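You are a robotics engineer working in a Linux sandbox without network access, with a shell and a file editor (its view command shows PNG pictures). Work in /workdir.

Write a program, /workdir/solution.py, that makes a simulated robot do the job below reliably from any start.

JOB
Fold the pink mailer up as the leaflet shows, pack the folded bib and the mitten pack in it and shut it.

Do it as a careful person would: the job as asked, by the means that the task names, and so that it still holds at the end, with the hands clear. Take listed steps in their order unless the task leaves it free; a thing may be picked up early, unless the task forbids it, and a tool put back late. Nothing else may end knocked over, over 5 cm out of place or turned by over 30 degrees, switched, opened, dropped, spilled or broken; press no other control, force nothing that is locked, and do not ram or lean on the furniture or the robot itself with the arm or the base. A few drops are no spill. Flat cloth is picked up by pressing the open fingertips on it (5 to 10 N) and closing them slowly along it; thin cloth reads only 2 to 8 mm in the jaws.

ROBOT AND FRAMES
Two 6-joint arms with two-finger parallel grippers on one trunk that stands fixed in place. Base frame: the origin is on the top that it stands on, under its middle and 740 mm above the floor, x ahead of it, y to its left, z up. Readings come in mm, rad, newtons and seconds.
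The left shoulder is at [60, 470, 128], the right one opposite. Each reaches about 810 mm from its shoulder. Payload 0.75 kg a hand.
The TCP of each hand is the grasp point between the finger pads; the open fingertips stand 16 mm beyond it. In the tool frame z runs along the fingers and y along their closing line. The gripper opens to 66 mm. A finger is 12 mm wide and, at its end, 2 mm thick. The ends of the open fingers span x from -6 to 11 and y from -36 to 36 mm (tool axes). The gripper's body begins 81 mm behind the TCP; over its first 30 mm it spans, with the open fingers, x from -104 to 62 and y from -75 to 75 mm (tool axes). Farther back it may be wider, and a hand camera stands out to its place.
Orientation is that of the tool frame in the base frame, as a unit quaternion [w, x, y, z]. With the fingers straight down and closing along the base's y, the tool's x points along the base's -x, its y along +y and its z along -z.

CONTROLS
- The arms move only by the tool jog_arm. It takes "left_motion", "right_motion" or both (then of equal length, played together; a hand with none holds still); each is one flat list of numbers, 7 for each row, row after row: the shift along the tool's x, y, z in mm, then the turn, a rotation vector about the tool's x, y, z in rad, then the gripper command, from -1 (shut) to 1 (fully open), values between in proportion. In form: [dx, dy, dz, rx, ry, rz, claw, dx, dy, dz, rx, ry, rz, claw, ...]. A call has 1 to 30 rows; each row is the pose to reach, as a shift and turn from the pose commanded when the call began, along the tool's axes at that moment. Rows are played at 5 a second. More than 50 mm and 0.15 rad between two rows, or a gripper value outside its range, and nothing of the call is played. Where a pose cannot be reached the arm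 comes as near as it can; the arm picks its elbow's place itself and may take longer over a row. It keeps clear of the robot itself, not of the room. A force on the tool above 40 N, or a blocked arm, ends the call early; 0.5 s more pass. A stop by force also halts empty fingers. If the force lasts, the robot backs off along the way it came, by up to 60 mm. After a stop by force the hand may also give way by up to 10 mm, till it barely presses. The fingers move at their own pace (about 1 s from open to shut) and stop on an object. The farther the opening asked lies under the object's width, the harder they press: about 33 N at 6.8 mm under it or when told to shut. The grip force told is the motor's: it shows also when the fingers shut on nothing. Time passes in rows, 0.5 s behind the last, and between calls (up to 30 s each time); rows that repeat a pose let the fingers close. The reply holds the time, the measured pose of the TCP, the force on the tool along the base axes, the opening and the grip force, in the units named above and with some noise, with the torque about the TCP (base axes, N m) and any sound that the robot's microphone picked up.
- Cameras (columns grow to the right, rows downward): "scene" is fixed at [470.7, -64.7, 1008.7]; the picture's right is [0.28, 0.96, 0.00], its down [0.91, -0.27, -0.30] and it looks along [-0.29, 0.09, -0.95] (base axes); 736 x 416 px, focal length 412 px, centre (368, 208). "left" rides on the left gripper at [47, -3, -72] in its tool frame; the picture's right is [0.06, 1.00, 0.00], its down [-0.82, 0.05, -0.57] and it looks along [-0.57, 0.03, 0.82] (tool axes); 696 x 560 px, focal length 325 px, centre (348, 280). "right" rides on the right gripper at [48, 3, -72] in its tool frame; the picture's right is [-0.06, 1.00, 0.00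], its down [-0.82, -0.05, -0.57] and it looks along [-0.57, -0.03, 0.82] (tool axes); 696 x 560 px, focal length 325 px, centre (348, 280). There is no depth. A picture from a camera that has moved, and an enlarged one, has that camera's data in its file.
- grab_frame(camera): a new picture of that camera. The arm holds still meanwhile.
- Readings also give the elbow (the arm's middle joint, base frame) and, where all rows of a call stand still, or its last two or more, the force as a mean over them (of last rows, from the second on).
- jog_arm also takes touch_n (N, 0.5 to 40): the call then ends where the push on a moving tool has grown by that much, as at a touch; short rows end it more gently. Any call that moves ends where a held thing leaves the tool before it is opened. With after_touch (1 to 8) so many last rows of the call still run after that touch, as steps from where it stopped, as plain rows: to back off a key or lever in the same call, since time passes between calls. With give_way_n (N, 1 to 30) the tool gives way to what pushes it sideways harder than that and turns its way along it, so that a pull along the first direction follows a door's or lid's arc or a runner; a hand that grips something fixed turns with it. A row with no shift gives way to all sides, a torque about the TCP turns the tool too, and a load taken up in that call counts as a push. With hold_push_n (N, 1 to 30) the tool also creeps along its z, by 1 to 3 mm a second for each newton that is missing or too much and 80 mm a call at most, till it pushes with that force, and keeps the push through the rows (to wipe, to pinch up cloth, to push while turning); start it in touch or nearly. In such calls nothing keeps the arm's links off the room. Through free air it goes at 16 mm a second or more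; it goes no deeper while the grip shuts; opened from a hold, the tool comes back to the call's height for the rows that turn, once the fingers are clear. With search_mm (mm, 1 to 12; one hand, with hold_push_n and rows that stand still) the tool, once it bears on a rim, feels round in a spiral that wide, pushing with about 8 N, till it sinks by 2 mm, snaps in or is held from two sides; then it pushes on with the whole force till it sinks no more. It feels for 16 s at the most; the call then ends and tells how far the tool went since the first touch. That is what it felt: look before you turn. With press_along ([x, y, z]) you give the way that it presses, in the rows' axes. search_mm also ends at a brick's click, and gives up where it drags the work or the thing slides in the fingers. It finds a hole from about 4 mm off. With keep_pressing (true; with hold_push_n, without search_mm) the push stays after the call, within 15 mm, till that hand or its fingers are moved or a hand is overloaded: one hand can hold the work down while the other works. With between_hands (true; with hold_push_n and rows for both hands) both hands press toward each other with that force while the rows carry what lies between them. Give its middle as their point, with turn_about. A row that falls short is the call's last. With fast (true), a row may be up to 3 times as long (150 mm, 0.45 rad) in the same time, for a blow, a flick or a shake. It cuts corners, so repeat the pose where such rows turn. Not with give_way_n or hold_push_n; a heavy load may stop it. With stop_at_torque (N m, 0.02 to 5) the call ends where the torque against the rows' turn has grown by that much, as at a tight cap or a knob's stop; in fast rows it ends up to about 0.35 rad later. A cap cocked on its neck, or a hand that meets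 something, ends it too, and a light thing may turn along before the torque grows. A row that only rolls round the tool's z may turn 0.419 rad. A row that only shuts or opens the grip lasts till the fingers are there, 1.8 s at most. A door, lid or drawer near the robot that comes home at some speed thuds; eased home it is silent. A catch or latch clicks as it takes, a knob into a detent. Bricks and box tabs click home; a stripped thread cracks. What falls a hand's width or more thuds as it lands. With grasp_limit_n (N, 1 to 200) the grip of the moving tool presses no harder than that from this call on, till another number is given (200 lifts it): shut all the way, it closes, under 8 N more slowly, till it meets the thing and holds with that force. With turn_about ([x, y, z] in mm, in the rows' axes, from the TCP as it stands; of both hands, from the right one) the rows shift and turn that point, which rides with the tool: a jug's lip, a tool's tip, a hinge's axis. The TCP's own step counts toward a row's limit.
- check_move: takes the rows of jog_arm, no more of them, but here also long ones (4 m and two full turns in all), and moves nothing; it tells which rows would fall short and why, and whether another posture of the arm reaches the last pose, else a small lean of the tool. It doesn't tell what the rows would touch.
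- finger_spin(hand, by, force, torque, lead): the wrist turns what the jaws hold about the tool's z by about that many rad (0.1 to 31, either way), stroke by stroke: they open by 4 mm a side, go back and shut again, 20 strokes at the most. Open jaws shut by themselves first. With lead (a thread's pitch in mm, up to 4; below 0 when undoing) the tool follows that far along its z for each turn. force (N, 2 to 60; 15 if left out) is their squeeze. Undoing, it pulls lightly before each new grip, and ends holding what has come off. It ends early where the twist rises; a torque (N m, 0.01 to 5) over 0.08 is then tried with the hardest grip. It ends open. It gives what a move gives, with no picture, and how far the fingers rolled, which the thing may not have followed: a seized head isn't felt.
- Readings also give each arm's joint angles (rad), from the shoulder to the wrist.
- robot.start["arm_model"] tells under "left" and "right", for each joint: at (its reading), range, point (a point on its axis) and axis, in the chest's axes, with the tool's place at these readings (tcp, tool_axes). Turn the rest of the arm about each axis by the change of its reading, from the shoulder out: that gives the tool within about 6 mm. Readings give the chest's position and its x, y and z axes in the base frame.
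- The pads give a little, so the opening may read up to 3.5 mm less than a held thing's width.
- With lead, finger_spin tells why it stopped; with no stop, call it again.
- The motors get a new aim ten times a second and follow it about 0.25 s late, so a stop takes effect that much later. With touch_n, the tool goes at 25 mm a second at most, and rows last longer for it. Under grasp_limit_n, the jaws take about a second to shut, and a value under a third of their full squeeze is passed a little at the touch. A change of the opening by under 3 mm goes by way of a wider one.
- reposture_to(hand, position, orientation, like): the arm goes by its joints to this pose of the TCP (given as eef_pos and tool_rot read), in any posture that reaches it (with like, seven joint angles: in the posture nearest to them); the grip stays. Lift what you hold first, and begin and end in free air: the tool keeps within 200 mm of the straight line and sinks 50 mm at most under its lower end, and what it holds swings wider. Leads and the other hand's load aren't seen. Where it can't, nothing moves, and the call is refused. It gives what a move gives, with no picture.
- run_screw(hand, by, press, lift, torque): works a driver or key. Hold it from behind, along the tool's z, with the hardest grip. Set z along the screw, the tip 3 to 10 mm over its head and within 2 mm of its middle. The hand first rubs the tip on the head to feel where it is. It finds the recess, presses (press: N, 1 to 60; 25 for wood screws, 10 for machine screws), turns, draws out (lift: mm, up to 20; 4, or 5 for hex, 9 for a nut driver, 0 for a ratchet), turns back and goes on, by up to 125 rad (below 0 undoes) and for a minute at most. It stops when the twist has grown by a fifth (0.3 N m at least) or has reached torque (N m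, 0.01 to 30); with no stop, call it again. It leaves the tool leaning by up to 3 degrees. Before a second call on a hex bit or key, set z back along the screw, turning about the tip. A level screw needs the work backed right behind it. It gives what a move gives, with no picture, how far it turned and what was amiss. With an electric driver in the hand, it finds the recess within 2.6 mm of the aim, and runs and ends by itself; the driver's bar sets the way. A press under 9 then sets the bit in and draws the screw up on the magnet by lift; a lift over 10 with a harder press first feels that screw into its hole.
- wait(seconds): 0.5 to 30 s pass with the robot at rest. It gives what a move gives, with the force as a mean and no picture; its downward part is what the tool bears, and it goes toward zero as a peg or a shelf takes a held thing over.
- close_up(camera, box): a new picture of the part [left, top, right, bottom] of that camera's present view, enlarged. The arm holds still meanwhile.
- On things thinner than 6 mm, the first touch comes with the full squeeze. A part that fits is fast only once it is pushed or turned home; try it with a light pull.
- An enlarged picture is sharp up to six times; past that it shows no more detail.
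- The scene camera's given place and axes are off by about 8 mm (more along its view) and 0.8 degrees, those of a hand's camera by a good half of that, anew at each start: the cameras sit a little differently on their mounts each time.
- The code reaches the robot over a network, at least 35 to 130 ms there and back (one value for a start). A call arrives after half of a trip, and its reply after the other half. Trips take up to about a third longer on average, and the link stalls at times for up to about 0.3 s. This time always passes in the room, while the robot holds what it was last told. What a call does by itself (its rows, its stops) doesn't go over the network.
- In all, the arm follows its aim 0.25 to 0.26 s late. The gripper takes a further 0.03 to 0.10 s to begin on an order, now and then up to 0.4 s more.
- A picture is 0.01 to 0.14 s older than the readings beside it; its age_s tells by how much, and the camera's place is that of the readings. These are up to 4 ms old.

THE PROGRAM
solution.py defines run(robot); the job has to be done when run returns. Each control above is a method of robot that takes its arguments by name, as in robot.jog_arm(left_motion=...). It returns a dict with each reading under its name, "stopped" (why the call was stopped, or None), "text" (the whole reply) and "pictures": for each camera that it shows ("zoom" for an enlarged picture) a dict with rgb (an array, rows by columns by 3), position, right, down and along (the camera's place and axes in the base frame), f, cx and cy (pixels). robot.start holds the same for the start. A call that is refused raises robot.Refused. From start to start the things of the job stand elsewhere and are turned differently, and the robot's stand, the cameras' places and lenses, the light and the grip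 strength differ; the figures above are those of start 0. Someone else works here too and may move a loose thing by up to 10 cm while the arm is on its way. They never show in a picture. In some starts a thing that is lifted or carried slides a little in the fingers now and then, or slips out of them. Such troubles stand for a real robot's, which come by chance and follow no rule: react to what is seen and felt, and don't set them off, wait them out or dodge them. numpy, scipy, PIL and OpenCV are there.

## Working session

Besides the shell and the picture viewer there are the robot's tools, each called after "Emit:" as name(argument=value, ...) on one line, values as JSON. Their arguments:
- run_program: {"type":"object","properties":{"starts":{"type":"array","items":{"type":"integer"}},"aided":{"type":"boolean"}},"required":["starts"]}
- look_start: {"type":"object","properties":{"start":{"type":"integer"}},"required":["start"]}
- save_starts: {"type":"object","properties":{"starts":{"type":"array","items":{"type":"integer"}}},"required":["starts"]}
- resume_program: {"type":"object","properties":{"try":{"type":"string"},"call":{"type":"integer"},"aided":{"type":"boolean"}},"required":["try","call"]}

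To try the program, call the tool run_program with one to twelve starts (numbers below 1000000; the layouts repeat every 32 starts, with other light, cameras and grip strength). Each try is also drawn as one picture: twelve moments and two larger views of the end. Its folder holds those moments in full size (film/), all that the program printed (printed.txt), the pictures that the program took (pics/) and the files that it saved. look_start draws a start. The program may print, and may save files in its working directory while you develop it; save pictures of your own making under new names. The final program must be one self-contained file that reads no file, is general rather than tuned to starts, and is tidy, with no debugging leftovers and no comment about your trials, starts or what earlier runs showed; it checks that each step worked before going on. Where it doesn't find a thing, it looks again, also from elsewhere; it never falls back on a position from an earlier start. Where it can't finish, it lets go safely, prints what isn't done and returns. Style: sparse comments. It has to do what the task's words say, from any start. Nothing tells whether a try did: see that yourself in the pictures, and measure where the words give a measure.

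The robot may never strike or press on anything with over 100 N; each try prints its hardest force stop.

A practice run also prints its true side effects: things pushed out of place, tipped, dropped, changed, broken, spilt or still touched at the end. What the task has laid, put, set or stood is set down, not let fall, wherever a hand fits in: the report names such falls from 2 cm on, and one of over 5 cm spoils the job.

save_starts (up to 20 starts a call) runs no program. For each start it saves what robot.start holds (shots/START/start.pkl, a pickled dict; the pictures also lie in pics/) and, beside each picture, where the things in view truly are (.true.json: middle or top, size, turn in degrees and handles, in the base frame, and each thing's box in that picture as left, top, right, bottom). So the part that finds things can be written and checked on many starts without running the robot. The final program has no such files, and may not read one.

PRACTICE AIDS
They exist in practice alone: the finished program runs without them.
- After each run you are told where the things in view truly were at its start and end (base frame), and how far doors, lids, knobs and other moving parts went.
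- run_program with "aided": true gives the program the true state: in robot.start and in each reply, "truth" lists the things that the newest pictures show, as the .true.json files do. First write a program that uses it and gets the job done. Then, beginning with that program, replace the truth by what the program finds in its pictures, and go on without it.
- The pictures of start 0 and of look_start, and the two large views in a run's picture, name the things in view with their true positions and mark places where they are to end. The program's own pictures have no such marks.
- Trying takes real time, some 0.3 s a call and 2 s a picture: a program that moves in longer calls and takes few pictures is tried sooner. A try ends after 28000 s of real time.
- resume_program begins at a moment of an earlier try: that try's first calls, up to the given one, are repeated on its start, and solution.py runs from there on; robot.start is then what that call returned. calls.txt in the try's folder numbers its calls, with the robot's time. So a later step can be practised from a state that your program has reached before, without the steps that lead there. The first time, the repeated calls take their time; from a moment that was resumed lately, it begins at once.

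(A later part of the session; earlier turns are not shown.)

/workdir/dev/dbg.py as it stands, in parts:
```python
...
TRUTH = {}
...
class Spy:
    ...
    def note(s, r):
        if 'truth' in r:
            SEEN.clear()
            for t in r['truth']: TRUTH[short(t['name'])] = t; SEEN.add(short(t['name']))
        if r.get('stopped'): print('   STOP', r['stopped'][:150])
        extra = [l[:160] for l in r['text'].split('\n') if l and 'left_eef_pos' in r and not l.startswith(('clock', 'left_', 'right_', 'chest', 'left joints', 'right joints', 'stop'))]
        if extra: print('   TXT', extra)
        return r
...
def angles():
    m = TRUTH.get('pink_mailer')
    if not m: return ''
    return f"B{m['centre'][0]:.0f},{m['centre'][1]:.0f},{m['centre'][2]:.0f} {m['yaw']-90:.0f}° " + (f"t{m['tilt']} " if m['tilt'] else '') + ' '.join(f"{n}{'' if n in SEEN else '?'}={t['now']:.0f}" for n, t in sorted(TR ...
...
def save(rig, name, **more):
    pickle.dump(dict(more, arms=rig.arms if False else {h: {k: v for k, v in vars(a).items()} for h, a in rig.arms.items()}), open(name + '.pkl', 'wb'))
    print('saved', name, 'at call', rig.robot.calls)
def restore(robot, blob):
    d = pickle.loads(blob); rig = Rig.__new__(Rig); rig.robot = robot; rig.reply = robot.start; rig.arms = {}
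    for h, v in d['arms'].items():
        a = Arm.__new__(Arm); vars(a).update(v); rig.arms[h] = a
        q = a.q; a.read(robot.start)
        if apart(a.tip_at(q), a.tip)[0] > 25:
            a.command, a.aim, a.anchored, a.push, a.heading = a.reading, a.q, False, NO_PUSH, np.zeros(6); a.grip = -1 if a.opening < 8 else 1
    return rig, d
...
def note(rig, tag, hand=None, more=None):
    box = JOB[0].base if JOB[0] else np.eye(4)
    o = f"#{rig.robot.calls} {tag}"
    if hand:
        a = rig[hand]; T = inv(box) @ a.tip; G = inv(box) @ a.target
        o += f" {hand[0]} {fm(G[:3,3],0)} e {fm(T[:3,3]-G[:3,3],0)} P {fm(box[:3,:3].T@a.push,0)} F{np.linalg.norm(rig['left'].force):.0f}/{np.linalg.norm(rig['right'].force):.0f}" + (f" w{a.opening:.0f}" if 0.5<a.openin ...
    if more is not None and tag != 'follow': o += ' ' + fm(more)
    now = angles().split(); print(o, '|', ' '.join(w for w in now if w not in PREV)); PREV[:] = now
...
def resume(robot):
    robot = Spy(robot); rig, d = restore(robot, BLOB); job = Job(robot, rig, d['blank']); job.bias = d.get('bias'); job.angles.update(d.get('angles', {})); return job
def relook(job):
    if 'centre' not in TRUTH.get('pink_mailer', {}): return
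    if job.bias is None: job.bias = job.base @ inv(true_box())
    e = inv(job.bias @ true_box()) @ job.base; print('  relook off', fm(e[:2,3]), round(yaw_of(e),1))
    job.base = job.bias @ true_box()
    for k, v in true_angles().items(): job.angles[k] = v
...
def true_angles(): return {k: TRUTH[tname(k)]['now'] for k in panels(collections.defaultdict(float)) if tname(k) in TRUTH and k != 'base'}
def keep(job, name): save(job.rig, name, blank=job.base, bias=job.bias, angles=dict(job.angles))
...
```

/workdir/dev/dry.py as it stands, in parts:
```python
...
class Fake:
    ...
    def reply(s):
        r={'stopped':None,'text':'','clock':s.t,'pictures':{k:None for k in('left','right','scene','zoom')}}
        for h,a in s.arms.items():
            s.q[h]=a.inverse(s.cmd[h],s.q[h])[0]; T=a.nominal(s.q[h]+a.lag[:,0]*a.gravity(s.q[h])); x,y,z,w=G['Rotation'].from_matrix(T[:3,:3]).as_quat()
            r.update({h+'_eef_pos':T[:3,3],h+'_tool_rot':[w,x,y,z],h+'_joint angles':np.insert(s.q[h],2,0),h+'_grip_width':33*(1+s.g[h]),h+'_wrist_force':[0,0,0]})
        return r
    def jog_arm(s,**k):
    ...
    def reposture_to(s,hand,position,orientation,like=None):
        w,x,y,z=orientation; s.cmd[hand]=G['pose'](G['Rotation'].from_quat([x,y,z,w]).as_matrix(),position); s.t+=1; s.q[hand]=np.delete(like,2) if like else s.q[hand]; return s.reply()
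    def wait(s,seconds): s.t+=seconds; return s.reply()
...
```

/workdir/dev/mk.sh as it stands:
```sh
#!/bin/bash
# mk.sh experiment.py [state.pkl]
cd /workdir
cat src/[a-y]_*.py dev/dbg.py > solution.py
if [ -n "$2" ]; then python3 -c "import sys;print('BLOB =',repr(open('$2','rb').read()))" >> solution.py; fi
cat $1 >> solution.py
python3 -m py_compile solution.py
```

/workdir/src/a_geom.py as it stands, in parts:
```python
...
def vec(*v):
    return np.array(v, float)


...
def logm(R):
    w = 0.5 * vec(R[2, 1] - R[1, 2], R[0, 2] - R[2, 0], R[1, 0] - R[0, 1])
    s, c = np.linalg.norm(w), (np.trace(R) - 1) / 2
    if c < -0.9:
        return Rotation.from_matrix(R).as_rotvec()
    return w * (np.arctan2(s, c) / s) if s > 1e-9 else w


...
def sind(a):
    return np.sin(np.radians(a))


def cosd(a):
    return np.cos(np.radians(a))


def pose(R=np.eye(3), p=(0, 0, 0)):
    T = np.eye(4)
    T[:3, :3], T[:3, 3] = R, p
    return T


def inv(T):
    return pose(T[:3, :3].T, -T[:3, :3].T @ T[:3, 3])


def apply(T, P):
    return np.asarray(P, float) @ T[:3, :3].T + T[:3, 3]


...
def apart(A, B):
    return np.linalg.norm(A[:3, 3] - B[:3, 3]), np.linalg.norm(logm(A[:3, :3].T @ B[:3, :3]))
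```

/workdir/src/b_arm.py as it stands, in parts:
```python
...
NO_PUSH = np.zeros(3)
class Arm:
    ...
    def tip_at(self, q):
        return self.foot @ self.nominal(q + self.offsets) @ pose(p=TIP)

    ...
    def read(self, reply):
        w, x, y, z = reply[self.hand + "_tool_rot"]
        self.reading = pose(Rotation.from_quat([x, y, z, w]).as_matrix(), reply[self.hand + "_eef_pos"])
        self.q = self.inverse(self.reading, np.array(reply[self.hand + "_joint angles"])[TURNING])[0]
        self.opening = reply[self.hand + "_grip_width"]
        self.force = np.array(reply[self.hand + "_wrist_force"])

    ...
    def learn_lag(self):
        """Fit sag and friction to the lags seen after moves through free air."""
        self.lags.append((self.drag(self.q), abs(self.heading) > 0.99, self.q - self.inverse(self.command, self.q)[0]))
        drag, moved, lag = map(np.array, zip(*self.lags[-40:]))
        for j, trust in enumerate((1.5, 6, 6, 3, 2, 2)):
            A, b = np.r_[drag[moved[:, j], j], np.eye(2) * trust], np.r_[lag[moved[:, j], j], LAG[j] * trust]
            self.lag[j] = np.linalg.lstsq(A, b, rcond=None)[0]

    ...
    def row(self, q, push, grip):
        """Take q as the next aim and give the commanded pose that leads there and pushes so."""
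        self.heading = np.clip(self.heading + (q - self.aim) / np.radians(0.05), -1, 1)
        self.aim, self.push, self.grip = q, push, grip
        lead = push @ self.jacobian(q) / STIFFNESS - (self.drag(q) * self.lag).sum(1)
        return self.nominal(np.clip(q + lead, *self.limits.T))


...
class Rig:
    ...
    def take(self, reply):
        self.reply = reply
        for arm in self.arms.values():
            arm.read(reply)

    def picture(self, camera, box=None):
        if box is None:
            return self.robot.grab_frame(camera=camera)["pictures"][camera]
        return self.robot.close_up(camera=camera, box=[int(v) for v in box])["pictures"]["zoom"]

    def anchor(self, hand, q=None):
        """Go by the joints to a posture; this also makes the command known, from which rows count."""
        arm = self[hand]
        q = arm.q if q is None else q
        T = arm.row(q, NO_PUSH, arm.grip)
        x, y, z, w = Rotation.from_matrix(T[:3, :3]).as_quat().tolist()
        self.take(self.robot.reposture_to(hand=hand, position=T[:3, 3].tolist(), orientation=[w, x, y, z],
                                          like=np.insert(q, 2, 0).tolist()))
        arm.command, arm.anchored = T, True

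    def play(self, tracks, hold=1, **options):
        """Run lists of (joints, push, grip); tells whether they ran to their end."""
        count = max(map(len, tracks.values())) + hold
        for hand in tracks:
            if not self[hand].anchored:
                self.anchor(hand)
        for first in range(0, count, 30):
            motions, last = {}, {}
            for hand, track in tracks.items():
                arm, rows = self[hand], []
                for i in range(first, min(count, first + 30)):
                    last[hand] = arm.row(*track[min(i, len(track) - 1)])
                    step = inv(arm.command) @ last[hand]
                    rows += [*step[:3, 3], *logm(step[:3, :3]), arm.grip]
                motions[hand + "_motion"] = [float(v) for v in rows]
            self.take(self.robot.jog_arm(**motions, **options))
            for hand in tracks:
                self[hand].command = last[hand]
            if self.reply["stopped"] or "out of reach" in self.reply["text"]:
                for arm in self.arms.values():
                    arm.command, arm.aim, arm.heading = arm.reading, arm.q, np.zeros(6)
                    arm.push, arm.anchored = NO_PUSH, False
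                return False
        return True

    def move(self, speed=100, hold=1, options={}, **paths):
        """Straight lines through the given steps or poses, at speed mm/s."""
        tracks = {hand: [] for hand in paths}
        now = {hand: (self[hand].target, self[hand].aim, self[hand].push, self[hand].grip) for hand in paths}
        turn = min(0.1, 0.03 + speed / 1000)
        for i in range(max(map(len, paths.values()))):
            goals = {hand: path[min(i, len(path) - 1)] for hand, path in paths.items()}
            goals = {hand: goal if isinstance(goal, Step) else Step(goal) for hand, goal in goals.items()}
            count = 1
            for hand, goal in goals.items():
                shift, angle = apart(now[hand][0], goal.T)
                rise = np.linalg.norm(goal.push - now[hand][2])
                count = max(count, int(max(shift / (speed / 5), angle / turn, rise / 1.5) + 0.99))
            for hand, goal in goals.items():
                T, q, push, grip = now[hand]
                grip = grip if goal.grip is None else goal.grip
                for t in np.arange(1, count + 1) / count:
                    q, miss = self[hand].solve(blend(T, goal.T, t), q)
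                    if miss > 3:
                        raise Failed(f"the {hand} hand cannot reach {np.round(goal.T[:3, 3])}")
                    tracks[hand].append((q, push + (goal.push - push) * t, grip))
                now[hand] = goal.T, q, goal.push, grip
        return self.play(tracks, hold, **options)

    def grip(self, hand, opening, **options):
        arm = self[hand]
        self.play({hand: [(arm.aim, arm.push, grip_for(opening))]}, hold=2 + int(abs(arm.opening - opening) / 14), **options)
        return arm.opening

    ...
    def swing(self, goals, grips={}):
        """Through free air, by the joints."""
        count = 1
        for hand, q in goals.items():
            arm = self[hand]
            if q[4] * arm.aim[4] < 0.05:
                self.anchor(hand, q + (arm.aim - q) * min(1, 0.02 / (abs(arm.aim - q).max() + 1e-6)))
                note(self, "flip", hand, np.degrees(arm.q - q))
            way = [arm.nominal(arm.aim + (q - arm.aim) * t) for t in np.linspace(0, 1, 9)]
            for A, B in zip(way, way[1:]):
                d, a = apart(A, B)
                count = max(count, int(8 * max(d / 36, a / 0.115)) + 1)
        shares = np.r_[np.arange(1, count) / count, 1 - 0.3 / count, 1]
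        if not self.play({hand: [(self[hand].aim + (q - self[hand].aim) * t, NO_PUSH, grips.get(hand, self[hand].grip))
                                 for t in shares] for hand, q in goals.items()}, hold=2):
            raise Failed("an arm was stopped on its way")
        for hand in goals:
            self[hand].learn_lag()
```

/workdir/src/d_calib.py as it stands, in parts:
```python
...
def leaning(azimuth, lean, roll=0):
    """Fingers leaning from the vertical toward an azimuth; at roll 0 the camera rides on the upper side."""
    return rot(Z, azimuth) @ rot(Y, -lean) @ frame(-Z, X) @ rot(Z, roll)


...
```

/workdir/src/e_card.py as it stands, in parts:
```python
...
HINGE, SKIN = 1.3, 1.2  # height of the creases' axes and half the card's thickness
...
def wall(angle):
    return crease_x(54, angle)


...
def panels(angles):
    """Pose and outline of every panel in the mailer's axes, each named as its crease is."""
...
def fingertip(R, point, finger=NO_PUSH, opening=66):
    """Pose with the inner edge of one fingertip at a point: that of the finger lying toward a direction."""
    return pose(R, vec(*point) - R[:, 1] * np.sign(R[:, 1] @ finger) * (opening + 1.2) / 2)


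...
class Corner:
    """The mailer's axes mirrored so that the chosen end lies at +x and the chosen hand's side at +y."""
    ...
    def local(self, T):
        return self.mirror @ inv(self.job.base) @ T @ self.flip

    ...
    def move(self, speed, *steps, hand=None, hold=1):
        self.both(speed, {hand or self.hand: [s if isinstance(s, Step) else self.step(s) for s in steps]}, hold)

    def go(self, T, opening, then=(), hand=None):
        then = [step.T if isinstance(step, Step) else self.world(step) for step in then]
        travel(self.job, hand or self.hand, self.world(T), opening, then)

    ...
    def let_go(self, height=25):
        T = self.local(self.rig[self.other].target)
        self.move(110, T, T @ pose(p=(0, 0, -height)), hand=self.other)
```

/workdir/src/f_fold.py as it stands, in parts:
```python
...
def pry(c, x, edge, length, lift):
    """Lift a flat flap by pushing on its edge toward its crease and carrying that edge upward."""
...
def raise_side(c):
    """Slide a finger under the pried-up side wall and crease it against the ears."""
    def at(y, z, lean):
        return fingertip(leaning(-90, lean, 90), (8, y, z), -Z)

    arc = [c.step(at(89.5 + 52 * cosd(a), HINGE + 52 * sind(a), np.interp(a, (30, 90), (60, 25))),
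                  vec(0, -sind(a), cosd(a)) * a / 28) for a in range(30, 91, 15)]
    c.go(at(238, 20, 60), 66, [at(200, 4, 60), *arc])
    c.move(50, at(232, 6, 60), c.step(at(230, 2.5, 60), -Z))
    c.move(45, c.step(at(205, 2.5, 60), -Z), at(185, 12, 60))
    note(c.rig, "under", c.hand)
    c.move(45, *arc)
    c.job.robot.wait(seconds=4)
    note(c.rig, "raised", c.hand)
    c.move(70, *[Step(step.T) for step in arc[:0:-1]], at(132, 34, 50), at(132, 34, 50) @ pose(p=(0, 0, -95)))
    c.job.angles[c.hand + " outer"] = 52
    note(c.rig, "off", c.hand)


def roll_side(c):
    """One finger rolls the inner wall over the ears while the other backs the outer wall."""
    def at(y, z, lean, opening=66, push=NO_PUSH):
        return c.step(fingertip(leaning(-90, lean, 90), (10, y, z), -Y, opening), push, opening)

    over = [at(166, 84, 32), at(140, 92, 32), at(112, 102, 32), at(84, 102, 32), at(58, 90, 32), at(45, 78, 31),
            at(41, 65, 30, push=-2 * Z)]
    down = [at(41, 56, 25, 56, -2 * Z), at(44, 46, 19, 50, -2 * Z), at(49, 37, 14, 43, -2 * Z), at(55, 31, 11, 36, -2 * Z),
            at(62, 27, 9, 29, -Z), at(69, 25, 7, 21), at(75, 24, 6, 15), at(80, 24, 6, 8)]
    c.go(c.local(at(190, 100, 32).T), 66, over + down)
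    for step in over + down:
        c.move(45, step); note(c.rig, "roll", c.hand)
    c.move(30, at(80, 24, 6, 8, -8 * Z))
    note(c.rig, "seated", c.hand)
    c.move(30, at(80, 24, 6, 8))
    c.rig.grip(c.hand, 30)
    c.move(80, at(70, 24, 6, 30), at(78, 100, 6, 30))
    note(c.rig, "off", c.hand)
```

```bash
cd /workdir; python3 - <<'E'
import re
s=open('src/f_fold.py').read()
i=s.index('def roll_side')
s=s[:i]+'''def roll_side(c):
    """One finger rolls the inner wall over the ears while the other backs the outer wall."""
    def at(y, z, lean, opening=66, push=(0, 0)):
        return c.step(fingertip(leaning(-90, lean, 90), (10, y, z), -Y, opening), vec(0, *push), opening)

    rise = [at(88.3 + 76 * cosd(a), HINGE + 76 * sind(a), 32, push=(-a / 60, 0)) for a in (36, 50, 64, 78, 90)]
    # Pushed close to the narrow top, or else only the inner crease gives.
    crease = [at(82, 76, 32, push=(-6, -2)), at(76, 71, 32, push=(-6, -6)), at(73, 62, 32, push=(-2, -8))]
    down = [at(62, 53, 29, 58, (-1, -4)), at(52, 42, 23, 44, (0, -2)), at(60, 31, 17, 33, (0, -1)), at(70, 26, 12, 21)]
    home = [at(76, 24, 6, 14), at(80, 24, 0, 9)]
    c.go(c.local(at(160, 60, 32).T), 66, rise + crease + down + home)
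    c.move(50, *rise); note(c.rig, "rise", c.hand)
    for step in crease:
        c.move(25, step); note(c.rig, "crease", c.hand)
    c.job.robot.wait(seconds=2)
    for step in down:
        c.move(40, step); note(c.rig, "down", c.hand)
    c.let_go(95); note(c.rig, "letgo", c.hand)
    for step in home:
        c.move(40, step); note(c.rig, "home", c.hand)
'''
open('src/f_fold.py','w').write(s)
s=open('dev/dbg.py').read()
s=s.replace("        if apart(a.tip_at(q), a.tip)[0] > 25:","        off = apart(a.tip_at(q), a.tip)[0]; print('  restore', h, round(off,1))\n        if off > 6:")
open('dev/dbg.py','w').write(s)
E
cat > dev/e26.py <<'E'
def run(robot):
    job=resume(robot); rig=job.rig; rig.picture('scene'); relook(job); robot=job.robot
    c=Corner(job,'left',1)
    for i in range(3):
        pry(c,0,219.7,65,55); note(rig,'off'); job.angles['left top']=job.angles['left inner']=9; relook(job)
        A=true_angles(); h=apply(panels(collections.defaultdict(float,A))['left inner'][0],(0,220,0))[2]; print('end height',h)
        if h>10: break
    else: return
    raise_side(c); relook(job); keep(job,'a5')
    roll_side(c)
    robot.wait(seconds=2); note(rig,'w','left')
    for lim,push in ((8,18),(15,26),(200,26)):
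        rig.grip('left',0,grasp_limit_n=lim); note(rig,f'grip{lim}','left')
        T=c.local(rig['left'].target)
        c.move(30,c.step(T,-push*Z)); note(rig,'push','left')
        robot.wait(seconds=2); note(rig,'w','left')
        c.move(30,c.step(T)); note(rig,'rel','left')
        rig.grip('left',22); note(rig,'open','left')
        if TRUTH['Rtop']['now']>80 and TRUTH['Rinner']['now']>85: break
    rig.grip('left',40,grasp_limit_n=200); note(rig,'open','left')
    c.move(80,pose(p=(0,0,70))@c.local(rig['left'].target)); rig.picture('left'); rig.picture('scene'); note(rig,'end'); relook(job); keep(job,'a6')
E
dev/mk.sh dev/e26.py runs/035_start4/a4.pkl; LIM=12 python3 dev/dry.py | grep -E "TIGHT|^#.*(move|swing)|dry|rror|Fail"
```

```text
dry ok 41 moves 107 s
#6 move ['left', 'right'] Lback_ear/cam:-6 Lfront_ear/rail:5 lid/cam:7 back/cam:8
#8 move ['left', 'right'] Lback_ear/cam:-6 Lfront_ear/rail:5 lid/cam:7 back/cam:8
#12 move ['left', 'right'] Lback_ear/cam:-6 Lfront_ear/rail:5 lid/cam:7 back/cam:8
#17 move ['left'] hand/f-:12
#19 move ['left'] hand/f-:12
#23 move ['left'] Rinner/cam:9
#24 move ['left'] Rinner/cam:2
#25 move ['left'] Rinner/cam:-7
#27 move ['left'] Rinner/cam:-12
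#28 move ['left'] Rinner/rail:-11
#29 move ['left'] Rinner/rail:-12
#30 move ['left'] Rinner/rail:-11
#31 move ['right'] Lback_ear/cam:-6 Lfront_ear/rail:5 lid/cam:7 back/cam:8
#32 move ['left'] Rinner/rail:-6
#33 move ['left'] Rinner/rail:1
#35 move ['left'] Rinner/rail:4
#36 move ['left'] Rinner/rail:4
#38 move ['left'] Rinner/rail:4
#39 move ['left'] Rinner/rail:4
#40 move ['left'] Rinner/rail:4
#41 move ['left'] Rinner/rail:4
#43 move ['left'] Rinner/rail:4
#44 move ['left'] Rinner/rail:4
#45 move ['left'] Rinner/rail:4
#46 move ['left'] Rinner/rail:4
#48 move ['left'] Rinner/rail:4
#49 move ['left'] Rinner/rail:4
#50 move ['left'] Rinner/rail:4
```

Emit:
resume_program(try="035_start4", call=183, aided=true)

```text
start 4: the program crashed; ended at 544 s after 29 calls; force stops 0; side effects: gift box is still touched; gift box right side is still touched; gift box right inner is still touched; picture: runs/040_start4/film.png
truly, at the start (base frame, mm): pink mailer middle [192.0, -13.0, 2.0], turned 92.0 degrees; folded bib middle [209.0, -343.0, 9.0], turned 83.0 degrees; pink mailer inside top [188.0, -13.0, 3.0], turned 92.0 degrees; mitten pack middle [263.0, 398.0, 9.0], turned 37.0 degrees; pink mailer left front ear middle [280.0, -119.0, 2.0], turned to -0.0 degrees (shut 90.0, open 0.0); pink mailer front wall middle [277.0, -10.0, 2.0], turned to 0.0 degrees (shut 90.0, open 0.0); pink mailer left outer wall middle [197.0, -133.0, 2.0], turned to -0.0 degrees (shut 90.0, open 0.0); pink mailer left wall top middle [198.0, -168.0, 2.0], turned to 0.0 degrees (shut 90.0, open 0.0); pink mailer left inner wall middle [199.0, -202.0, 2.0], turned to 0.0 degrees (shut 90.0, open 0.0); pink mailer right front ear middle [272.0, 99.0, 2.0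], turned to -0.0 degrees (shut 90.0, open 0.0); pink mailer right wall top middle [186.0, 141.0, 2.0], turned to 0.0 degrees (shut 90.0, open 0.0); pink mailer right outer wall middle [188.0, 107.0, 2.0], turned to -0.0 degrees (shut 90.0, open 0.0); pink mailer right inner wall middle [185.0, 176.0, 2.0], turned to 0.0 degrees (shut 90.0, open 0.0); pink mailer left back ear middle [112.0, -125.0, 2.0], turned to 0.0 degrees (shut 90.0, open 0.0); pink mailer back wall middle [107.0, -17.0, 2.0], turned to -0.0 degrees (shut 90.0, open 0.0); pink mailer right back ear middle [104.0, 92.0, 2.0], turned to 0.0 degrees (shut 90.0, open 0.0)
truly, at the end (base frame, mm): pink mailer middle [209.0, -5.0, 2.0], turned 80.0 degrees; folded bib middle [209.0, -343.0, 9.0], turned 83.0 degrees; pink mailer inside top [205.0, -4.0, 3.0], turned 80.0 degrees; mitten pack middle [263.0, 398.0, 9.0], turned 37.0 degrees; pink mailer right outer wall middle [224.0, 82.0, 33.0], turned to 88.9 degrees (shut 90.0, open 0.0); pink mailer right inner wall middle [221.0, 65.0, 36.0], turned to 71.6 degrees (shut 90.0, open 0.0); pink mailer right front ear middle [257.0, 73.0, 34.0], turned to 89.3 degrees (shut 90.0, open 0.0); pink mailer right wall top middle [224.0, 79.0, 65.0], turned to 88.0 degrees (shut 90.0, open 0.0); pink mailer right back ear middle [190.0, 85.0, 34.0], turned to 89.3 degrees (shut 90.0, open 0.0); pink mailer front wall middle [265.0, -15.0, 33.0], turned to 83.9 degrees (shut 90.0, open 0.0); pink mailer left front ear middle [227.0, -93.0, 34.0], turned to 93.9 degrees (shut 90.0, open 0.0); pink mailer left back ear middle [161.0, -82.0, 34.0], turned to 92.8 degrees (shut 90.0, open 0.0); pink mailer back wall middle [152.0, 5.0, 33.0], turned to 83.4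 degrees (shut 90.0, open 0.0); pink mailer left outer wall middle [188.0, -123.0, 2.0], turned to 0.1 degrees (shut 90.0, open 0.0); pink mailer right lid wing middle [160.0, 105.0, 116.0], turned to 1.3 degrees (shut 90.0, open 0.0); pink mailer lid middle [142.0, 7.0, 116.0], turned to -0.5 degrees (shut 90.0, open 0.0)
truly, parts that move: pink mailer left front ear turns from 90 (shut) to 0 (open) degrees: -0 at the start, -0 to 94.1 on the way, 93.9 at the end; pink mailer front wall turns from 90 (shut) to 0 (open) degrees: 0 at the start, 0 to 84.5 on the way, 83.9 at the end; pink mailer left outer wall turns from 90 (shut) to 0 (open) degrees: -0 at the start, -0 to 0.1 on the way, 0.1 at the end; pink mailer left wall top turns from 90 (shut) to 0 (open) degrees: 0 at the start, 0 to 0 on the way, 0 at the end; pink mailer left inner wall turns from 90 (shut) to 0 (open) degrees: 0 at the start, 0 to 0 on the way, 0 at the end; pink mailer right front ear turns from 90 (shut) to 0 (open) degrees: -0 at the start, -0 to 120.5 on the way, 89.3 at the end; pink mailer right wall top turns from 90 (shut) to 0 (open) degrees: 0 at the start, 0 to 88 on the way, 88 at the end; pink mailer right outer wall turns from 90 (shut) to 0 (open) degrees: -0 at the start, -0.1 to 92.6 on the way, 88.9 at the end
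  restore left 0.3
  restore right 0.6
  relook off 0.2,-1.0 -0.0
#2 flip l 4,202,84 e 0,0,0 P 0,0,0 F3/13 w42 0.0,0.1,0.3,-1.2,-1.2,-0.1 | B208,-2,2 -9° Lback_ear=93 Lfront_ear=94 Rback_ear=95 Rfront_ear=94 Rlid_wing=1 back=84 front=84 lid=-1
#6 pry l 0,188,13 e -2,-1,-1 P 0,-12,-4 F18/18 | B208,-3,2 Llid_wing?=1
#7 pry l 0,187,12 e -2,0,-1 P 0,-13,0 F21/21 -1.7,218.5,0.1 | 
#8 lift l 0,187,18 e -2,0,-3 P 0,-13,-1 F19/20 | Router=2
#9 pried l 0,159,65 e -2,2,-3 P 0,-7,-11 F15/19 | Rinner=50 Rtop=6
#12 off | Rinner=25
  relook off -0.2,1.0 -0.0
end height 26.281870278601644
#15 under l 8,168,41 e -2,0,0 P 0,0,0 F4/15 | 
#17 raised l 8,59,68 e -1,-3,2 P 0,-3,0 F8/18 | B209,-6,2 -10° Rback_ear=96 Rfront_ear=98 Router=91 Rtop=1 back=83 lid=-0
#18 off l 8,183,121 e 0,0,1 P 0,0,0 F4/17 | Rback_ear=95 Rfront_ear=95 Router=50
  relook off -1.5,2.8 1.0
saved a5 at call 18
#21 rise l 10,117,59 e -1,-1,0 P 0,-2,0 F5/17 | Router=90
#22 crease l 10,110,58 e -1,-2,0 P 0,-6,-2 F9/17 | Rback_ear=106 Rfront_ear=111 Rinner=37 Router=92 Rtop=10
#23 crease l 10,104,53 e -1,-3,0 P 0,-6,-6 F8/17 | Rback_ear=111 Rfront_ear=120 Rinner=44 Router=93 Rtop=36 back=82
#24 crease l 10,102,44 e 0,-1,0 P 0,-2,-8 F9/16 | Rback_ear=101 Rfront_ear=104 Router=92 Rtop=74
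#26 down l 10,88,39 e -2,1,-2 P 0,-1,-4 F5/17 w58 | B209,-5,2 Rback_ear=89 Rfront_ear=89 Rinner=43 Router=88 Rtop=85 back=83
#27 down l 10,73,33 e -1,0,-1 P 0,0,-2 F5/17 w44 | Rback_ear=90 Rinner=45 Rtop=86
#28 down l 10,76,26 e -1,-1,0 P 0,0,-1 F4/17 w32 | Rback_ear=89 Rinner=61 Rtop=88
   STOP stopped in row 3 (left hand): the held thing left the tool; the commanded pose is now the measured one
Traceback (most recent call last):
  File "solution.py", line 1067, in run
    roll_side(c)
    ~~~~~~~~~^^^
  File "solution.py", line 972, in roll_side
    c.move(40, step); note(c.rig, "down", c.hand)
    ~~~~~~^^^^^^^^^^
  File "solution.py", line 790, in move
    self.both(speed, {hand or self.hand: [s if isinstance(s, Step) else self.step(s) for s in steps]}, hold)
    ~~~~~~~~~^^^^^^^^^^^^^^^^^^^^^^^^^^^^^^^^^^^^^^^^^^^^^^^^^^^^^^^^^^^^^^^^^^^^^^^^^^^^^^^^^^^^^^^^^^^^^^^
  File "solution.py", line 787, in both
    raise Failed("a hand met something")
<run_path>.Failed: a hand met something
```

```bash
cd /workdir; python3 - <<'E'
s=open('src/b_arm.py').read()
s=s.replace('''    def anchor(self, hand, q=None):''','''    def anchor(self, hand, q=None, push=NO_PUSH):''').replace('''        T = arm.row(q, NO_PUSH, arm.grip)
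        x, y''','''        T = arm.row(q, push, arm.grip)
        x, y''')
s=s.replace('''            if self.reply["stopped"] or "out of reach" in self.reply["text"]:
''','''            slip = re.search(r"row (\\d+).*left the tool", self.reply["stopped"] or "")
            if slip:
                rest = {hand: track[min(first + int(slip[1]), len(track)) - 1:] for hand, track in tracks.items()}
                for hand, arm in self.arms.items():
                    note(self, "slip", hand)
                    self.anchor(hand, *(rest[hand][0][:2] if hand in rest else (arm.aim, arm.push)))
                    note(self, "anchored", hand)
                return self.play(rest, hold, **options)
            if self.reply["stopped"] or "out of reach" in self.reply["text"]:
''')
open('src/b_arm.py','w').write(s)
s=open('src/a_geom.py').read()
s="import re\n\n"+s
open('src/a_geom.py','w').write(s)
E
dev/mk.sh dev/e26.py runs/035_start4/a4.pkl; LIM=2 python3 dev/dry.py | grep -E "TIGHT|dry|rror|Fail"
```

```text
dry ok 41 moves 107 s
```

Emit:
resume_program(try="035_start4", call=183, aided=true)

```text
start 4: the program crashed; ended at 511 s after 15 calls; force stops 1, the hardest at 40 N; side effects: gift box is still touched; picture: runs/041_start4/film.png
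truly, at the start (base frame, mm): pink mailer middle [192.0, -13.0, 2.0], turned 92.0 degrees; folded bib middle [209.0, -343.0, 9.0], turned 83.0 degrees; pink mailer inside top [188.0, -13.0, 3.0], turned 92.0 degrees; mitten pack middle [263.0, 398.0, 9.0], turned 37.0 degrees; pink mailer left front ear middle [280.0, -119.0, 2.0], turned to -0.0 degrees (shut 90.0, open 0.0); pink mailer front wall middle [277.0, -10.0, 2.0], turned to 0.0 degrees (shut 90.0, open 0.0); pink mailer left outer wall middle [197.0, -133.0, 2.0], turned to -0.0 degrees (shut 90.0, open 0.0); pink mailer left wall top middle [198.0, -168.0, 2.0], turned to 0.0 degrees (shut 90.0, open 0.0); pink mailer left inner wall middle [199.0, -202.0, 2.0], turned to 0.0 degrees (shut 90.0, open 0.0); pink mailer right front ear middle [272.0, 99.0, 2.0], turned to -0.0 degrees (shut 90.0, open 0.0); pink mailer right wall top middle [186.0, 141.0, 2.0], turned to 0.0 degrees (shut 90.0, open 0.0); pink mailer right outer wall middle [188.0, 107.0, 2.0], turned to -0.0 degrees (shut 90.0, open 0.0); pink mailer right inner wall middle [185.0, 176.0, 2.0], turned to 0.0 degrees (shut 90.0, open 0.0); pink mailer left back ear middle [112.0, -125.0, 2.0], turned to 0.0 degrees (shut 90.0, open 0.0); pink mailer back wall middle [107.0, -17.0, 2.0], turned to -0.0 degrees (shut 90.0, open 0.0); pink mailer right back ear middle [104.0, 92.0, 2.0], turned to 0.0 degrees (shut 90.0, open 0.0)
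truly, at the end (base frame, mm): pink mailer middle [208.0, -4.0, 2.0], turned 81.0 degrees; folded bib middle [209.0, -343.0, 9.0], turned 83.0 degrees; pink mailer inside top [204.0, -3.0, 3.0], turned 81.0 degrees; mitten pack middle [263.0, 398.0, 9.0], turned 37.0 degrees; pink mailer right inner wall middle [238.0, 180.0, 15.0], turned to 24.8 degrees (shut 90.0, open 0.0); pink mailer front wall middle [265.0, -13.0, 33.0], turned to 84.5 degrees (shut 90.0, open 0.0); pink mailer left front ear middle [228.0, -91.0, 34.0], turned to 93.9 degrees (shut 90.0, open 0.0); pink mailer right wall top middle [233.0, 149.0, 2.0], turned to 0.0 degrees (shut 90.0, open 0.0); pink mailer back wall middle [151.0, 5.0, 33.0], turned to 83.3 degrees (shut 90.0, open 0.0); pink mailer left back ear middle [162.0, -81.0, 34.0], turned to 92.8 degrees (shut 90.0, open 0.0); pink mailer left outer wall middle [189.0, -122.0, 2.0], turned to 0.5 degrees (shut 90.0, open 0.0); pink mailer right outer wall middle [228.0, 114.0, 2.0], turned to 0.0 degrees (shut 90.0, open 0.0); pink mailer right front ear middle [255.0, 73.0, 34.0], turned to 94.5 degrees (shut 90.0, open 0.0); pink mailer right back ear middle [188.0, 83.0, 34.0], turned to 95.0 degrees (shut 90.0, open 0.0); pink mailer lid middle [141.0, 7.0, 116.0], turned to -0.6 degrees (shut 90.0, open 0.0); pink mailer left lid wing middle [126.0, -92.0, 116.0], turned to 1.2 degrees (shut 90.0, open 0.0)
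truly, parts that move: pink mailer left front ear turns from 90 (shut) to 0 (open) degrees: -0 at the start, -0 to 94.1 on the way, 93.9 at the end; pink mailer front wall turns from 90 (shut) to 0 (open) degrees: 0 at the start, 0 to 84.5 on the way, 84.5 at the end; pink mailer left outer wall turns from 90 (shut) to 0 (open) degrees: -0 at the start, -0 to 0.5 on the way, 0.5 at the end; pink mailer left wall top turns from 90 (shut) to 0 (open) degrees: 0 at the start, 0 to 0 on the way, 0 at the end; pink mailer left inner wall turns from 90 (shut) to 0 (open) degrees: 0 at the start, 0 to 0 on the way, 0 at the end; pink mailer right front ear turns from 90 (shut) to 0 (open) degrees: -0 at the start, -0 to 94.5 on the way, 94.5 at the end; pink mailer right wall top turns from 90 (shut) to 0 (open) degrees: 0 at the start, -0.4 to 7.1 on the way, 0 at the end; pink mailer right outer wall turns from 90 (shut) to 0 (open) degrees: -0 at the start, -0.1 to 2.3 on the way, 0 at the end
  restore left 0.3
  restore right 0.6
  relook off 0.2,-1.0 -0.0
#2 flip l 4,202,84 e 0,0,0 P 0,0,0 F2/13 w42 -0.1,0.0,0.3,-1.0,-1.3,-0.4 | B208,-2,2 -9° Lback_ear=93 Lfront_ear=94 Rback_ear=95 Rfront_ear=94 Rlid_wing=1 back=84 front=84 lid=-1
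#6 pry l 0,188,13 e -1,-1,-1 P 0,-12,-4 F17/17 | Llid_wing?=1
#7 pry l 0,187,12 e -1,-2,-1 P 0,-13,0 F19/18 -1.2,217.1,0.4 | B208,-4,2 Louter=0 Rinner=-1 Router=1 back=83
#8 lift l 0,185,19 e -1,0,-3 P 0,-13,-1 F17/19 | Router=2
#9 pried l 0,158,65 e -1,2,-3 P 0,-7,-11 F14/18 | Rinner=48 Rtop=7
#12 off | Rinner=25
  relook off -0.3,2.0 -0.0
end height 26.083973181325575
   STOP stopped in row 5 (left hand): the force on the tool passed its limit at 40 N (the readings are from after the stop); the commanded pose is now the mea
Traceback (most recent call last):
  File "solution.py", line 1076, in run
    raise_side(c); relook(job); keep(job,'a5')
    ~~~~~~~~~~^^^
  File "solution.py", line 956, in raise_side
    c.move(45, c.step(at(205, 2.5, 60), -Z), at(185, 12, 60))
    ~~~~~~^^^^^^^^^^^^^^^^^^^^^^^^^^^^^^^^^^^^^^^^^^^^^^^^^^^
  File "solution.py", line 800, in move
    self.both(speed, {hand or self.hand: [s if isinstance(s, Step) else self.step(s) for s in steps]}, hold)
    ~~~~~~~~~^^^^^^^^^^^^^^^^^^^^^^^^^^^^^^^^^^^^^^^^^^^^^^^^^^^^^^^^^^^^^^^^^^^^^^^^^^^^^^^^^^^^^^^^^^^^^^^
  File "solution.py", line 797, in both
    raise Failed("a hand met something")
<run_path>.Failed: a hand met something
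```

```bash
cd /workdir; ls runs/041_start4/film; tail -6 runs/041_start4/calls.txt; python3 -c "
from PIL import Image
im=Image.open('runs/041_start4/film.png'); print(im.size); im.crop((0,590,1280,1000)).save('/tmp/a.png')"
```

```text
00_479s.png
01_479s.png
02_481s.png
03_481s.png
04_481s.png
05_481s.png
06_508s.png
07_508s.png
08_508s.png
09_508s.png
10_511s.png
11_511s.png
193 500.1 s wait
194 502.7 s jog_arm
195 504.4 s jog_arm
196 507.9 s jog_arm
197 509.3 s jog_arm
198 510.8 s jog_arm
(1280, 1000)
```

View /tmp/a.png

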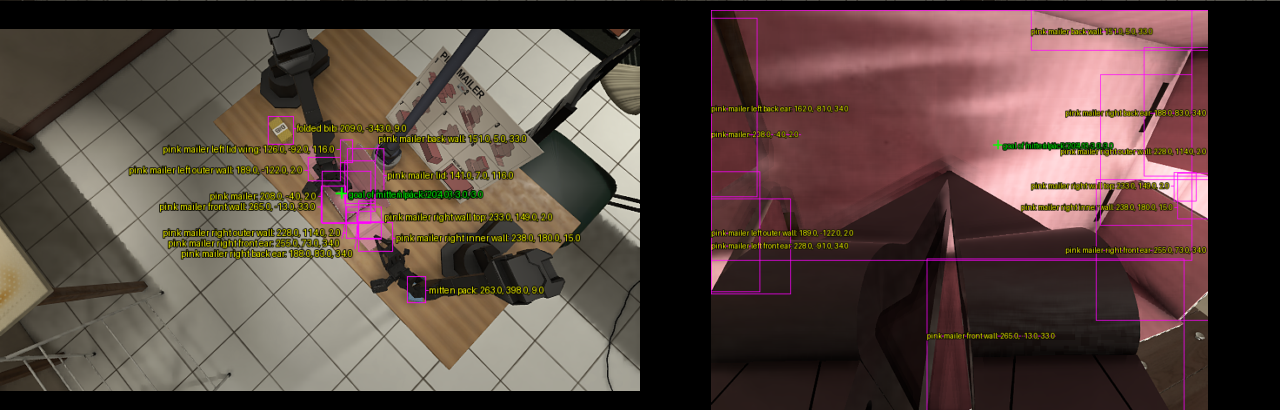

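```bash
cd /workdir; python3 - <<'E'
s=open('src/f_fold.py').read()
s=s.replace('''    c.go(at(238, 20, 60), 66, [at(200, 4, 60), *arc])
    c.move(50, at(232, 6, 60), c.step(at(230, 2.5, 60), -Z))
    c.move(45, c.step(at(205, 2.5, 60), -Z), at(185, 12, 60))
''','''    c.go(at(240, 22, 60), 66, [at(200, 8, 60), *arc])
    c.move(50, at(232, 8, 60), at(205, 8, 60), at(185, 14, 60))
''')
open('src/f_fold.py','w').write(s)
E
dev/mk.sh dev/e26.py runs/035_start4/a4.pkl; LIM=2 python3 dev/dry.py | grep -E "TIGHT|dry|rror|Fail"
```

```text
dry ok 40 moves 106 s
```

Emit:
resume_program(try="035_start4", call=183, aided=true)

```text
start 4: the program crashed; ended at 543 s after 29 calls; force stops 0; side effects: gift box is still touched; gift box right side is still touched; gift box right inner is still touched; picture: runs/042_start4/film.png
truly, at the start (base frame, mm): pink mailer middle [192.0, -13.0, 2.0], turned 92.0 degrees; folded bib middle [209.0, -343.0, 9.0], turned 83.0 degrees; pink mailer inside top [188.0, -13.0, 3.0], turned 92.0 degrees; mitten pack middle [263.0, 398.0, 9.0], turned 37.0 degrees; pink mailer left front ear middle [280.0, -119.0, 2.0], turned to -0.0 degrees (shut 90.0, open 0.0); pink mailer front wall middle [277.0, -10.0, 2.0], turned to 0.0 degrees (shut 90.0, open 0.0); pink mailer left outer wall middle [197.0, -133.0, 2.0], turned to -0.0 degrees (shut 90.0, open 0.0); pink mailer left wall top middle [198.0, -168.0, 2.0], turned to 0.0 degrees (shut 90.0, open 0.0); pink mailer left inner wall middle [199.0, -202.0, 2.0], turned to 0.0 degrees (shut 90.0, open 0.0); pink mailer right front ear middle [272.0, 99.0, 2.0], turned to -0.0 degrees (shut 90.0, open 0.0); pink mailer right wall top middle [186.0, 141.0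, 2.0], turned to 0.0 degrees (shut 90.0, open 0.0); pink mailer right outer wall middle [188.0, 107.0, 2.0], turned to -0.0 degrees (shut 90.0, open 0.0); pink mailer right inner wall middle [185.0, 176.0, 2.0], turned to 0.0 degrees (shut 90.0, open 0.0); pink mailer left back ear middle [112.0, -125.0, 2.0], turned to 0.0 degrees (shut 90.0, open 0.0); pink mailer back wall middle [107.0, -17.0, 2.0], turned to -0.0 degrees (shut 90.0, open 0.0); pink mailer right back ear middle [104.0, 92.0, 2.0], turned to 0.0 degrees (shut 90.0, open 0.0)
truly, at the end (base frame, mm): pink mailer middle [209.0, -9.0, 2.0], turned 79.0 degrees; folded bib middle [209.0, -343.0, 9.0], turned 83.0 degrees; pink mailer inside top [205.0, -9.0, 3.0], turned 79.0 degrees; mitten pack middle [263.0, 398.0, 9.0], turned 37.0 degrees; pink mailer right outer wall middle [226.0, 78.0, 33.0], turned to 89.3 degrees (shut 90.0, open 0.0); pink mailer right inner wall middle [223.0, 61.0, 37.0], turned to 81.8 degrees (shut 90.0, open 0.0); pink mailer right front ear middle [259.0, 68.0, 34.0], turned to 89.4 degrees (shut 90.0, open 0.0); pink mailer right wall top middle [226.0, 75.0, 65.0], turned to 79.6 degrees (shut 90.0, open 0.0); pink mailer right back ear middle [192.0, 81.0, 35.0], turned to 90.0 degrees (shut 90.0, open 0.0); pink mailer front wall middle [265.0, -20.0, 33.0], turned to 83.9 degrees (shut 90.0, open 0.0); pink mailer left front ear middle [226.0, -98.0, 34.0], turned to 93.8 degrees (shut 90.0, open 0.0); pink mailer back wall middle [152.0, 2.0, 33.0], turned to 82.3 degrees (shut 90.0, open 0.0); pink mailer left back ear middle [159.0, -85.0, 35.0], turned to 92.7 degrees (shut 90.0, open 0.0); pink mailer left outer wall middle [186.0, -127.0, 2.0], turned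 to 0.4 degrees (shut 90.0, open 0.0); pink mailer right lid wing middle [160.0, 102.0, 116.0], turned to 1.3 degrees (shut 90.0, open 0.0); pink mailer lid middle [141.0, 4.0, 116.0], turned to -0.5 degrees (shut 90.0, open 0.0)
truly, parts that move: pink mailer left front ear turns from 90 (shut) to 0 (open) degrees: -0 at the start, -0 to 94.1 on the way, 93.8 at the end; pink mailer front wall turns from 90 (shut) to 0 (open) degrees: 0 at the start, 0 to 84.5 on the way, 83.9 at the end; pink mailer left outer wall turns from 90 (shut) to 0 (open) degrees: -0 at the start, -0 to 0.8 on the way, 0.4 at the end; pink mailer left wall top turns from 90 (shut) to 0 (open) degrees: 0 at the start, 0 to 0 on the way, 0 at the end; pink mailer left inner wall turns from 90 (shut) to 0 (open) degrees: 0 at the start, 0 to 0 on the way, 0 at the end; pink mailer right front ear turns from 90 (shut) to 0 (open) degrees: -0 at the start, -0 to 127.3 on the way, 89.4 at the end; pink mailer right wall top turns from 90 (shut) to 0 (open) degrees: 0 at the start, -0.3 to 80.8 on the way, 79.6 at the end; pink mailer right outer wall turns from 90 (shut) to 0 (open) degrees: -0 at the start, -0.1 to 93 on the way, 89.3 at the end
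ear=112 Rinner=46 Rtop=67
#26 down l 10,73,33 e -1,0,-1 P 0,0,-2 F4/19 w44 | Rback_ear=93 Rfront_ear=95 Rinner=58 Router=89 Rtop=74
#27 down l 10,76,26 e -1,-1,1 P 0,0,-1 F5/18 w33 | Rback_ear=90 Rfront_ear=91 Rinner=66 Rtop=81
   STOP stopped in row 3 (left hand): the held thing left the tool; the commanded pose is now the measured one
#28 slip l 10,81,24 e 0,-2,1 P 0,0,0 F4/4 w24 | B209,-9,2 Rback_ear=89 Rfront_ear=89 Rinner=80 Rtop=79
Traceback (most recent call last):
  File "solution.py", line 1076, in run
    roll_side(c)
    ~~~~~~~~~^^^
  File "solution.py", line 981, in roll_side
    c.move(40, step); note(c.rig, "down", c.hand)
    ~~~~~~^^^^^^^^^^
  File "solution.py", line 800, in move
    self.both(speed, {hand or self.hand: [s if isinstance(s, Step) else self.step(s) for s in steps]}, hold)
    ~~~~~~~~~^^^^^^^^^^^^^^^^^^^^^^^^^^^^^^^^^^^^^^^^^^^^^^^^^^^^^^^^^^^^^^^^^^^^^^^^^^^^^^^^^^^^^^^^^^^^^^^
  File "solution.py", line 796, in both
    if not self.rig.move(speed, hold, **paths):
           ~~~~~~~~~~~~~^^^^^^^^^^^^^^^^^^^^^^
  File "solution.py", line 340, in move
    return self.play(tracks, hold, **options)
           ~~~~~~~~~^^^^^^^^^^^^^^^^^^^^^^^^^
  File "solution.py", line 1035, in _logged
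    r = _play(s, tracks, *a, **k)
  File "solution.py", line 308, in play
    self.anchor(hand, *(rest[hand][0][:2] if hand in rest else (arm.aim, arm.push)))
    ~~~~~~~~~~~^^^^^^^^^^^^^^^^^^^^^^^^^^^^^^^^^^^^^^^^^^^^^^^^^^^^^^^^^^^^^^^^^^^^^
  File "solution.py", line 281, in anchor
    self.take(self.robot.reposture_to(hand=hand, position=T[:3, 3].tolist(), orientation=[w, x, y, z],
              ~~~~~~~~~~~~~~~~~~~~~~~^^^^^^^^^^^^^^^^^^^^^^^^^^^^^^^^^^^^^^^^^^^^^^^^^^^^^^^^^^^^^^^^^
  File "solution.py", line 1004, in f
    def f(**k): s.calls += 1; return s.note(getattr(s._r, n)(**k))
                                            ~~~~~~~~~~~~~~~~^^^^^
Refused: it found no way there; nothing moved
```

```bash
cd /workdir; python3 - <<'E'
s=open('src/b_arm.py').read()
i=s.index('    def anchor('); j=s.index('    def move(')
s=s[:i]+'''    def anchor(self, hand, q=None):
        """Go by the joints to a posture; this also makes the command known, from which rows count."""
        arm = self[hand]
        q = arm.aim if q is None else q
        T = arm.row(q, NO_PUSH, arm.grip)
        x, y, z, w = Rotation.from_matrix(T[:3, :3]).as_quat().tolist()
        self.take(self.robot.reposture_to(hand=hand, position=T[:3, 3].tolist(), orientation=[w, x, y, z],
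                                          like=np.insert(q, 2, 0).tolist()))
        arm.command, arm.anchored = T, True

    def play(self, tracks, hold=1, **options):
        """Run lists of (joints, push, grip); tells whether they ran to their end."""
        count = max(map(len, tracks.values())) + hold
        for first in range(0, count, 30):
            motions, last = {}, {}
            for hand, track in tracks.items():
                arm, rows = self[hand], []
                for i in range(first, min(count, first + 30)):
                    last[hand] = arm.row(*track[min(i, len(track) - 1)])
                    step = inv(arm.command) @ last[hand]
                    rows += [*step[:3, 3], *logm(step[:3, :3]), arm.grip]
                motions[hand + "_motion"] = [float(v) for v in rows]
            self.take(self.robot.jog_arm(**motions, **options))
            for hand in tracks:
                self[hand].command = last[hand]
            if self.reply["stopped"] or "out of reach" in self.reply["text"]:
                for arm in self.arms.values():
                    arm.command, arm.anchored = arm.reading, False
                slip = re.search(r"row (\\d+).*left the tool", self.reply["stopped"] or "")
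                if slip:
                    rest = {hand: [(arm.aim, arm.push, arm.grip)] for hand, arm in self.arms.items()}
                    rest.update({hand: track[min(max(first + int(slip[1]) - 2, 0), len(track) - 1):] for hand, track in tracks.items()})
                    return self.play(rest, hold, **options)
                for arm in self.arms.values():
                    arm.aim, arm.heading, arm.push = arm.q, np.zeros(6), NO_PUSH
                return False
        return True

'''+s[j:]
s=s.replace('''        for hand in goals:
            self[hand].learn_lag()''','''        for hand in goals:
            if self[hand].anchored:
                self[hand].learn_lag()
            else:
                with suppress(self.robot.Refused):
                    self.anchor(hand)''')
open('src/b_arm.py','w').write(s)
s=open('src/a_geom.py').read()
s=s.replace("import re\n","import re\nfrom contextlib import suppress\n")
open('src/a_geom.py','w').write(s)
E
dev/mk.sh dev/e26.py runs/035_start4/a4.pkl; LIM=2 python3 dev/dry.py | grep -E "TIGHT|dry|rror|Fail"
```

```text
dry ok 40 moves 105 s
```

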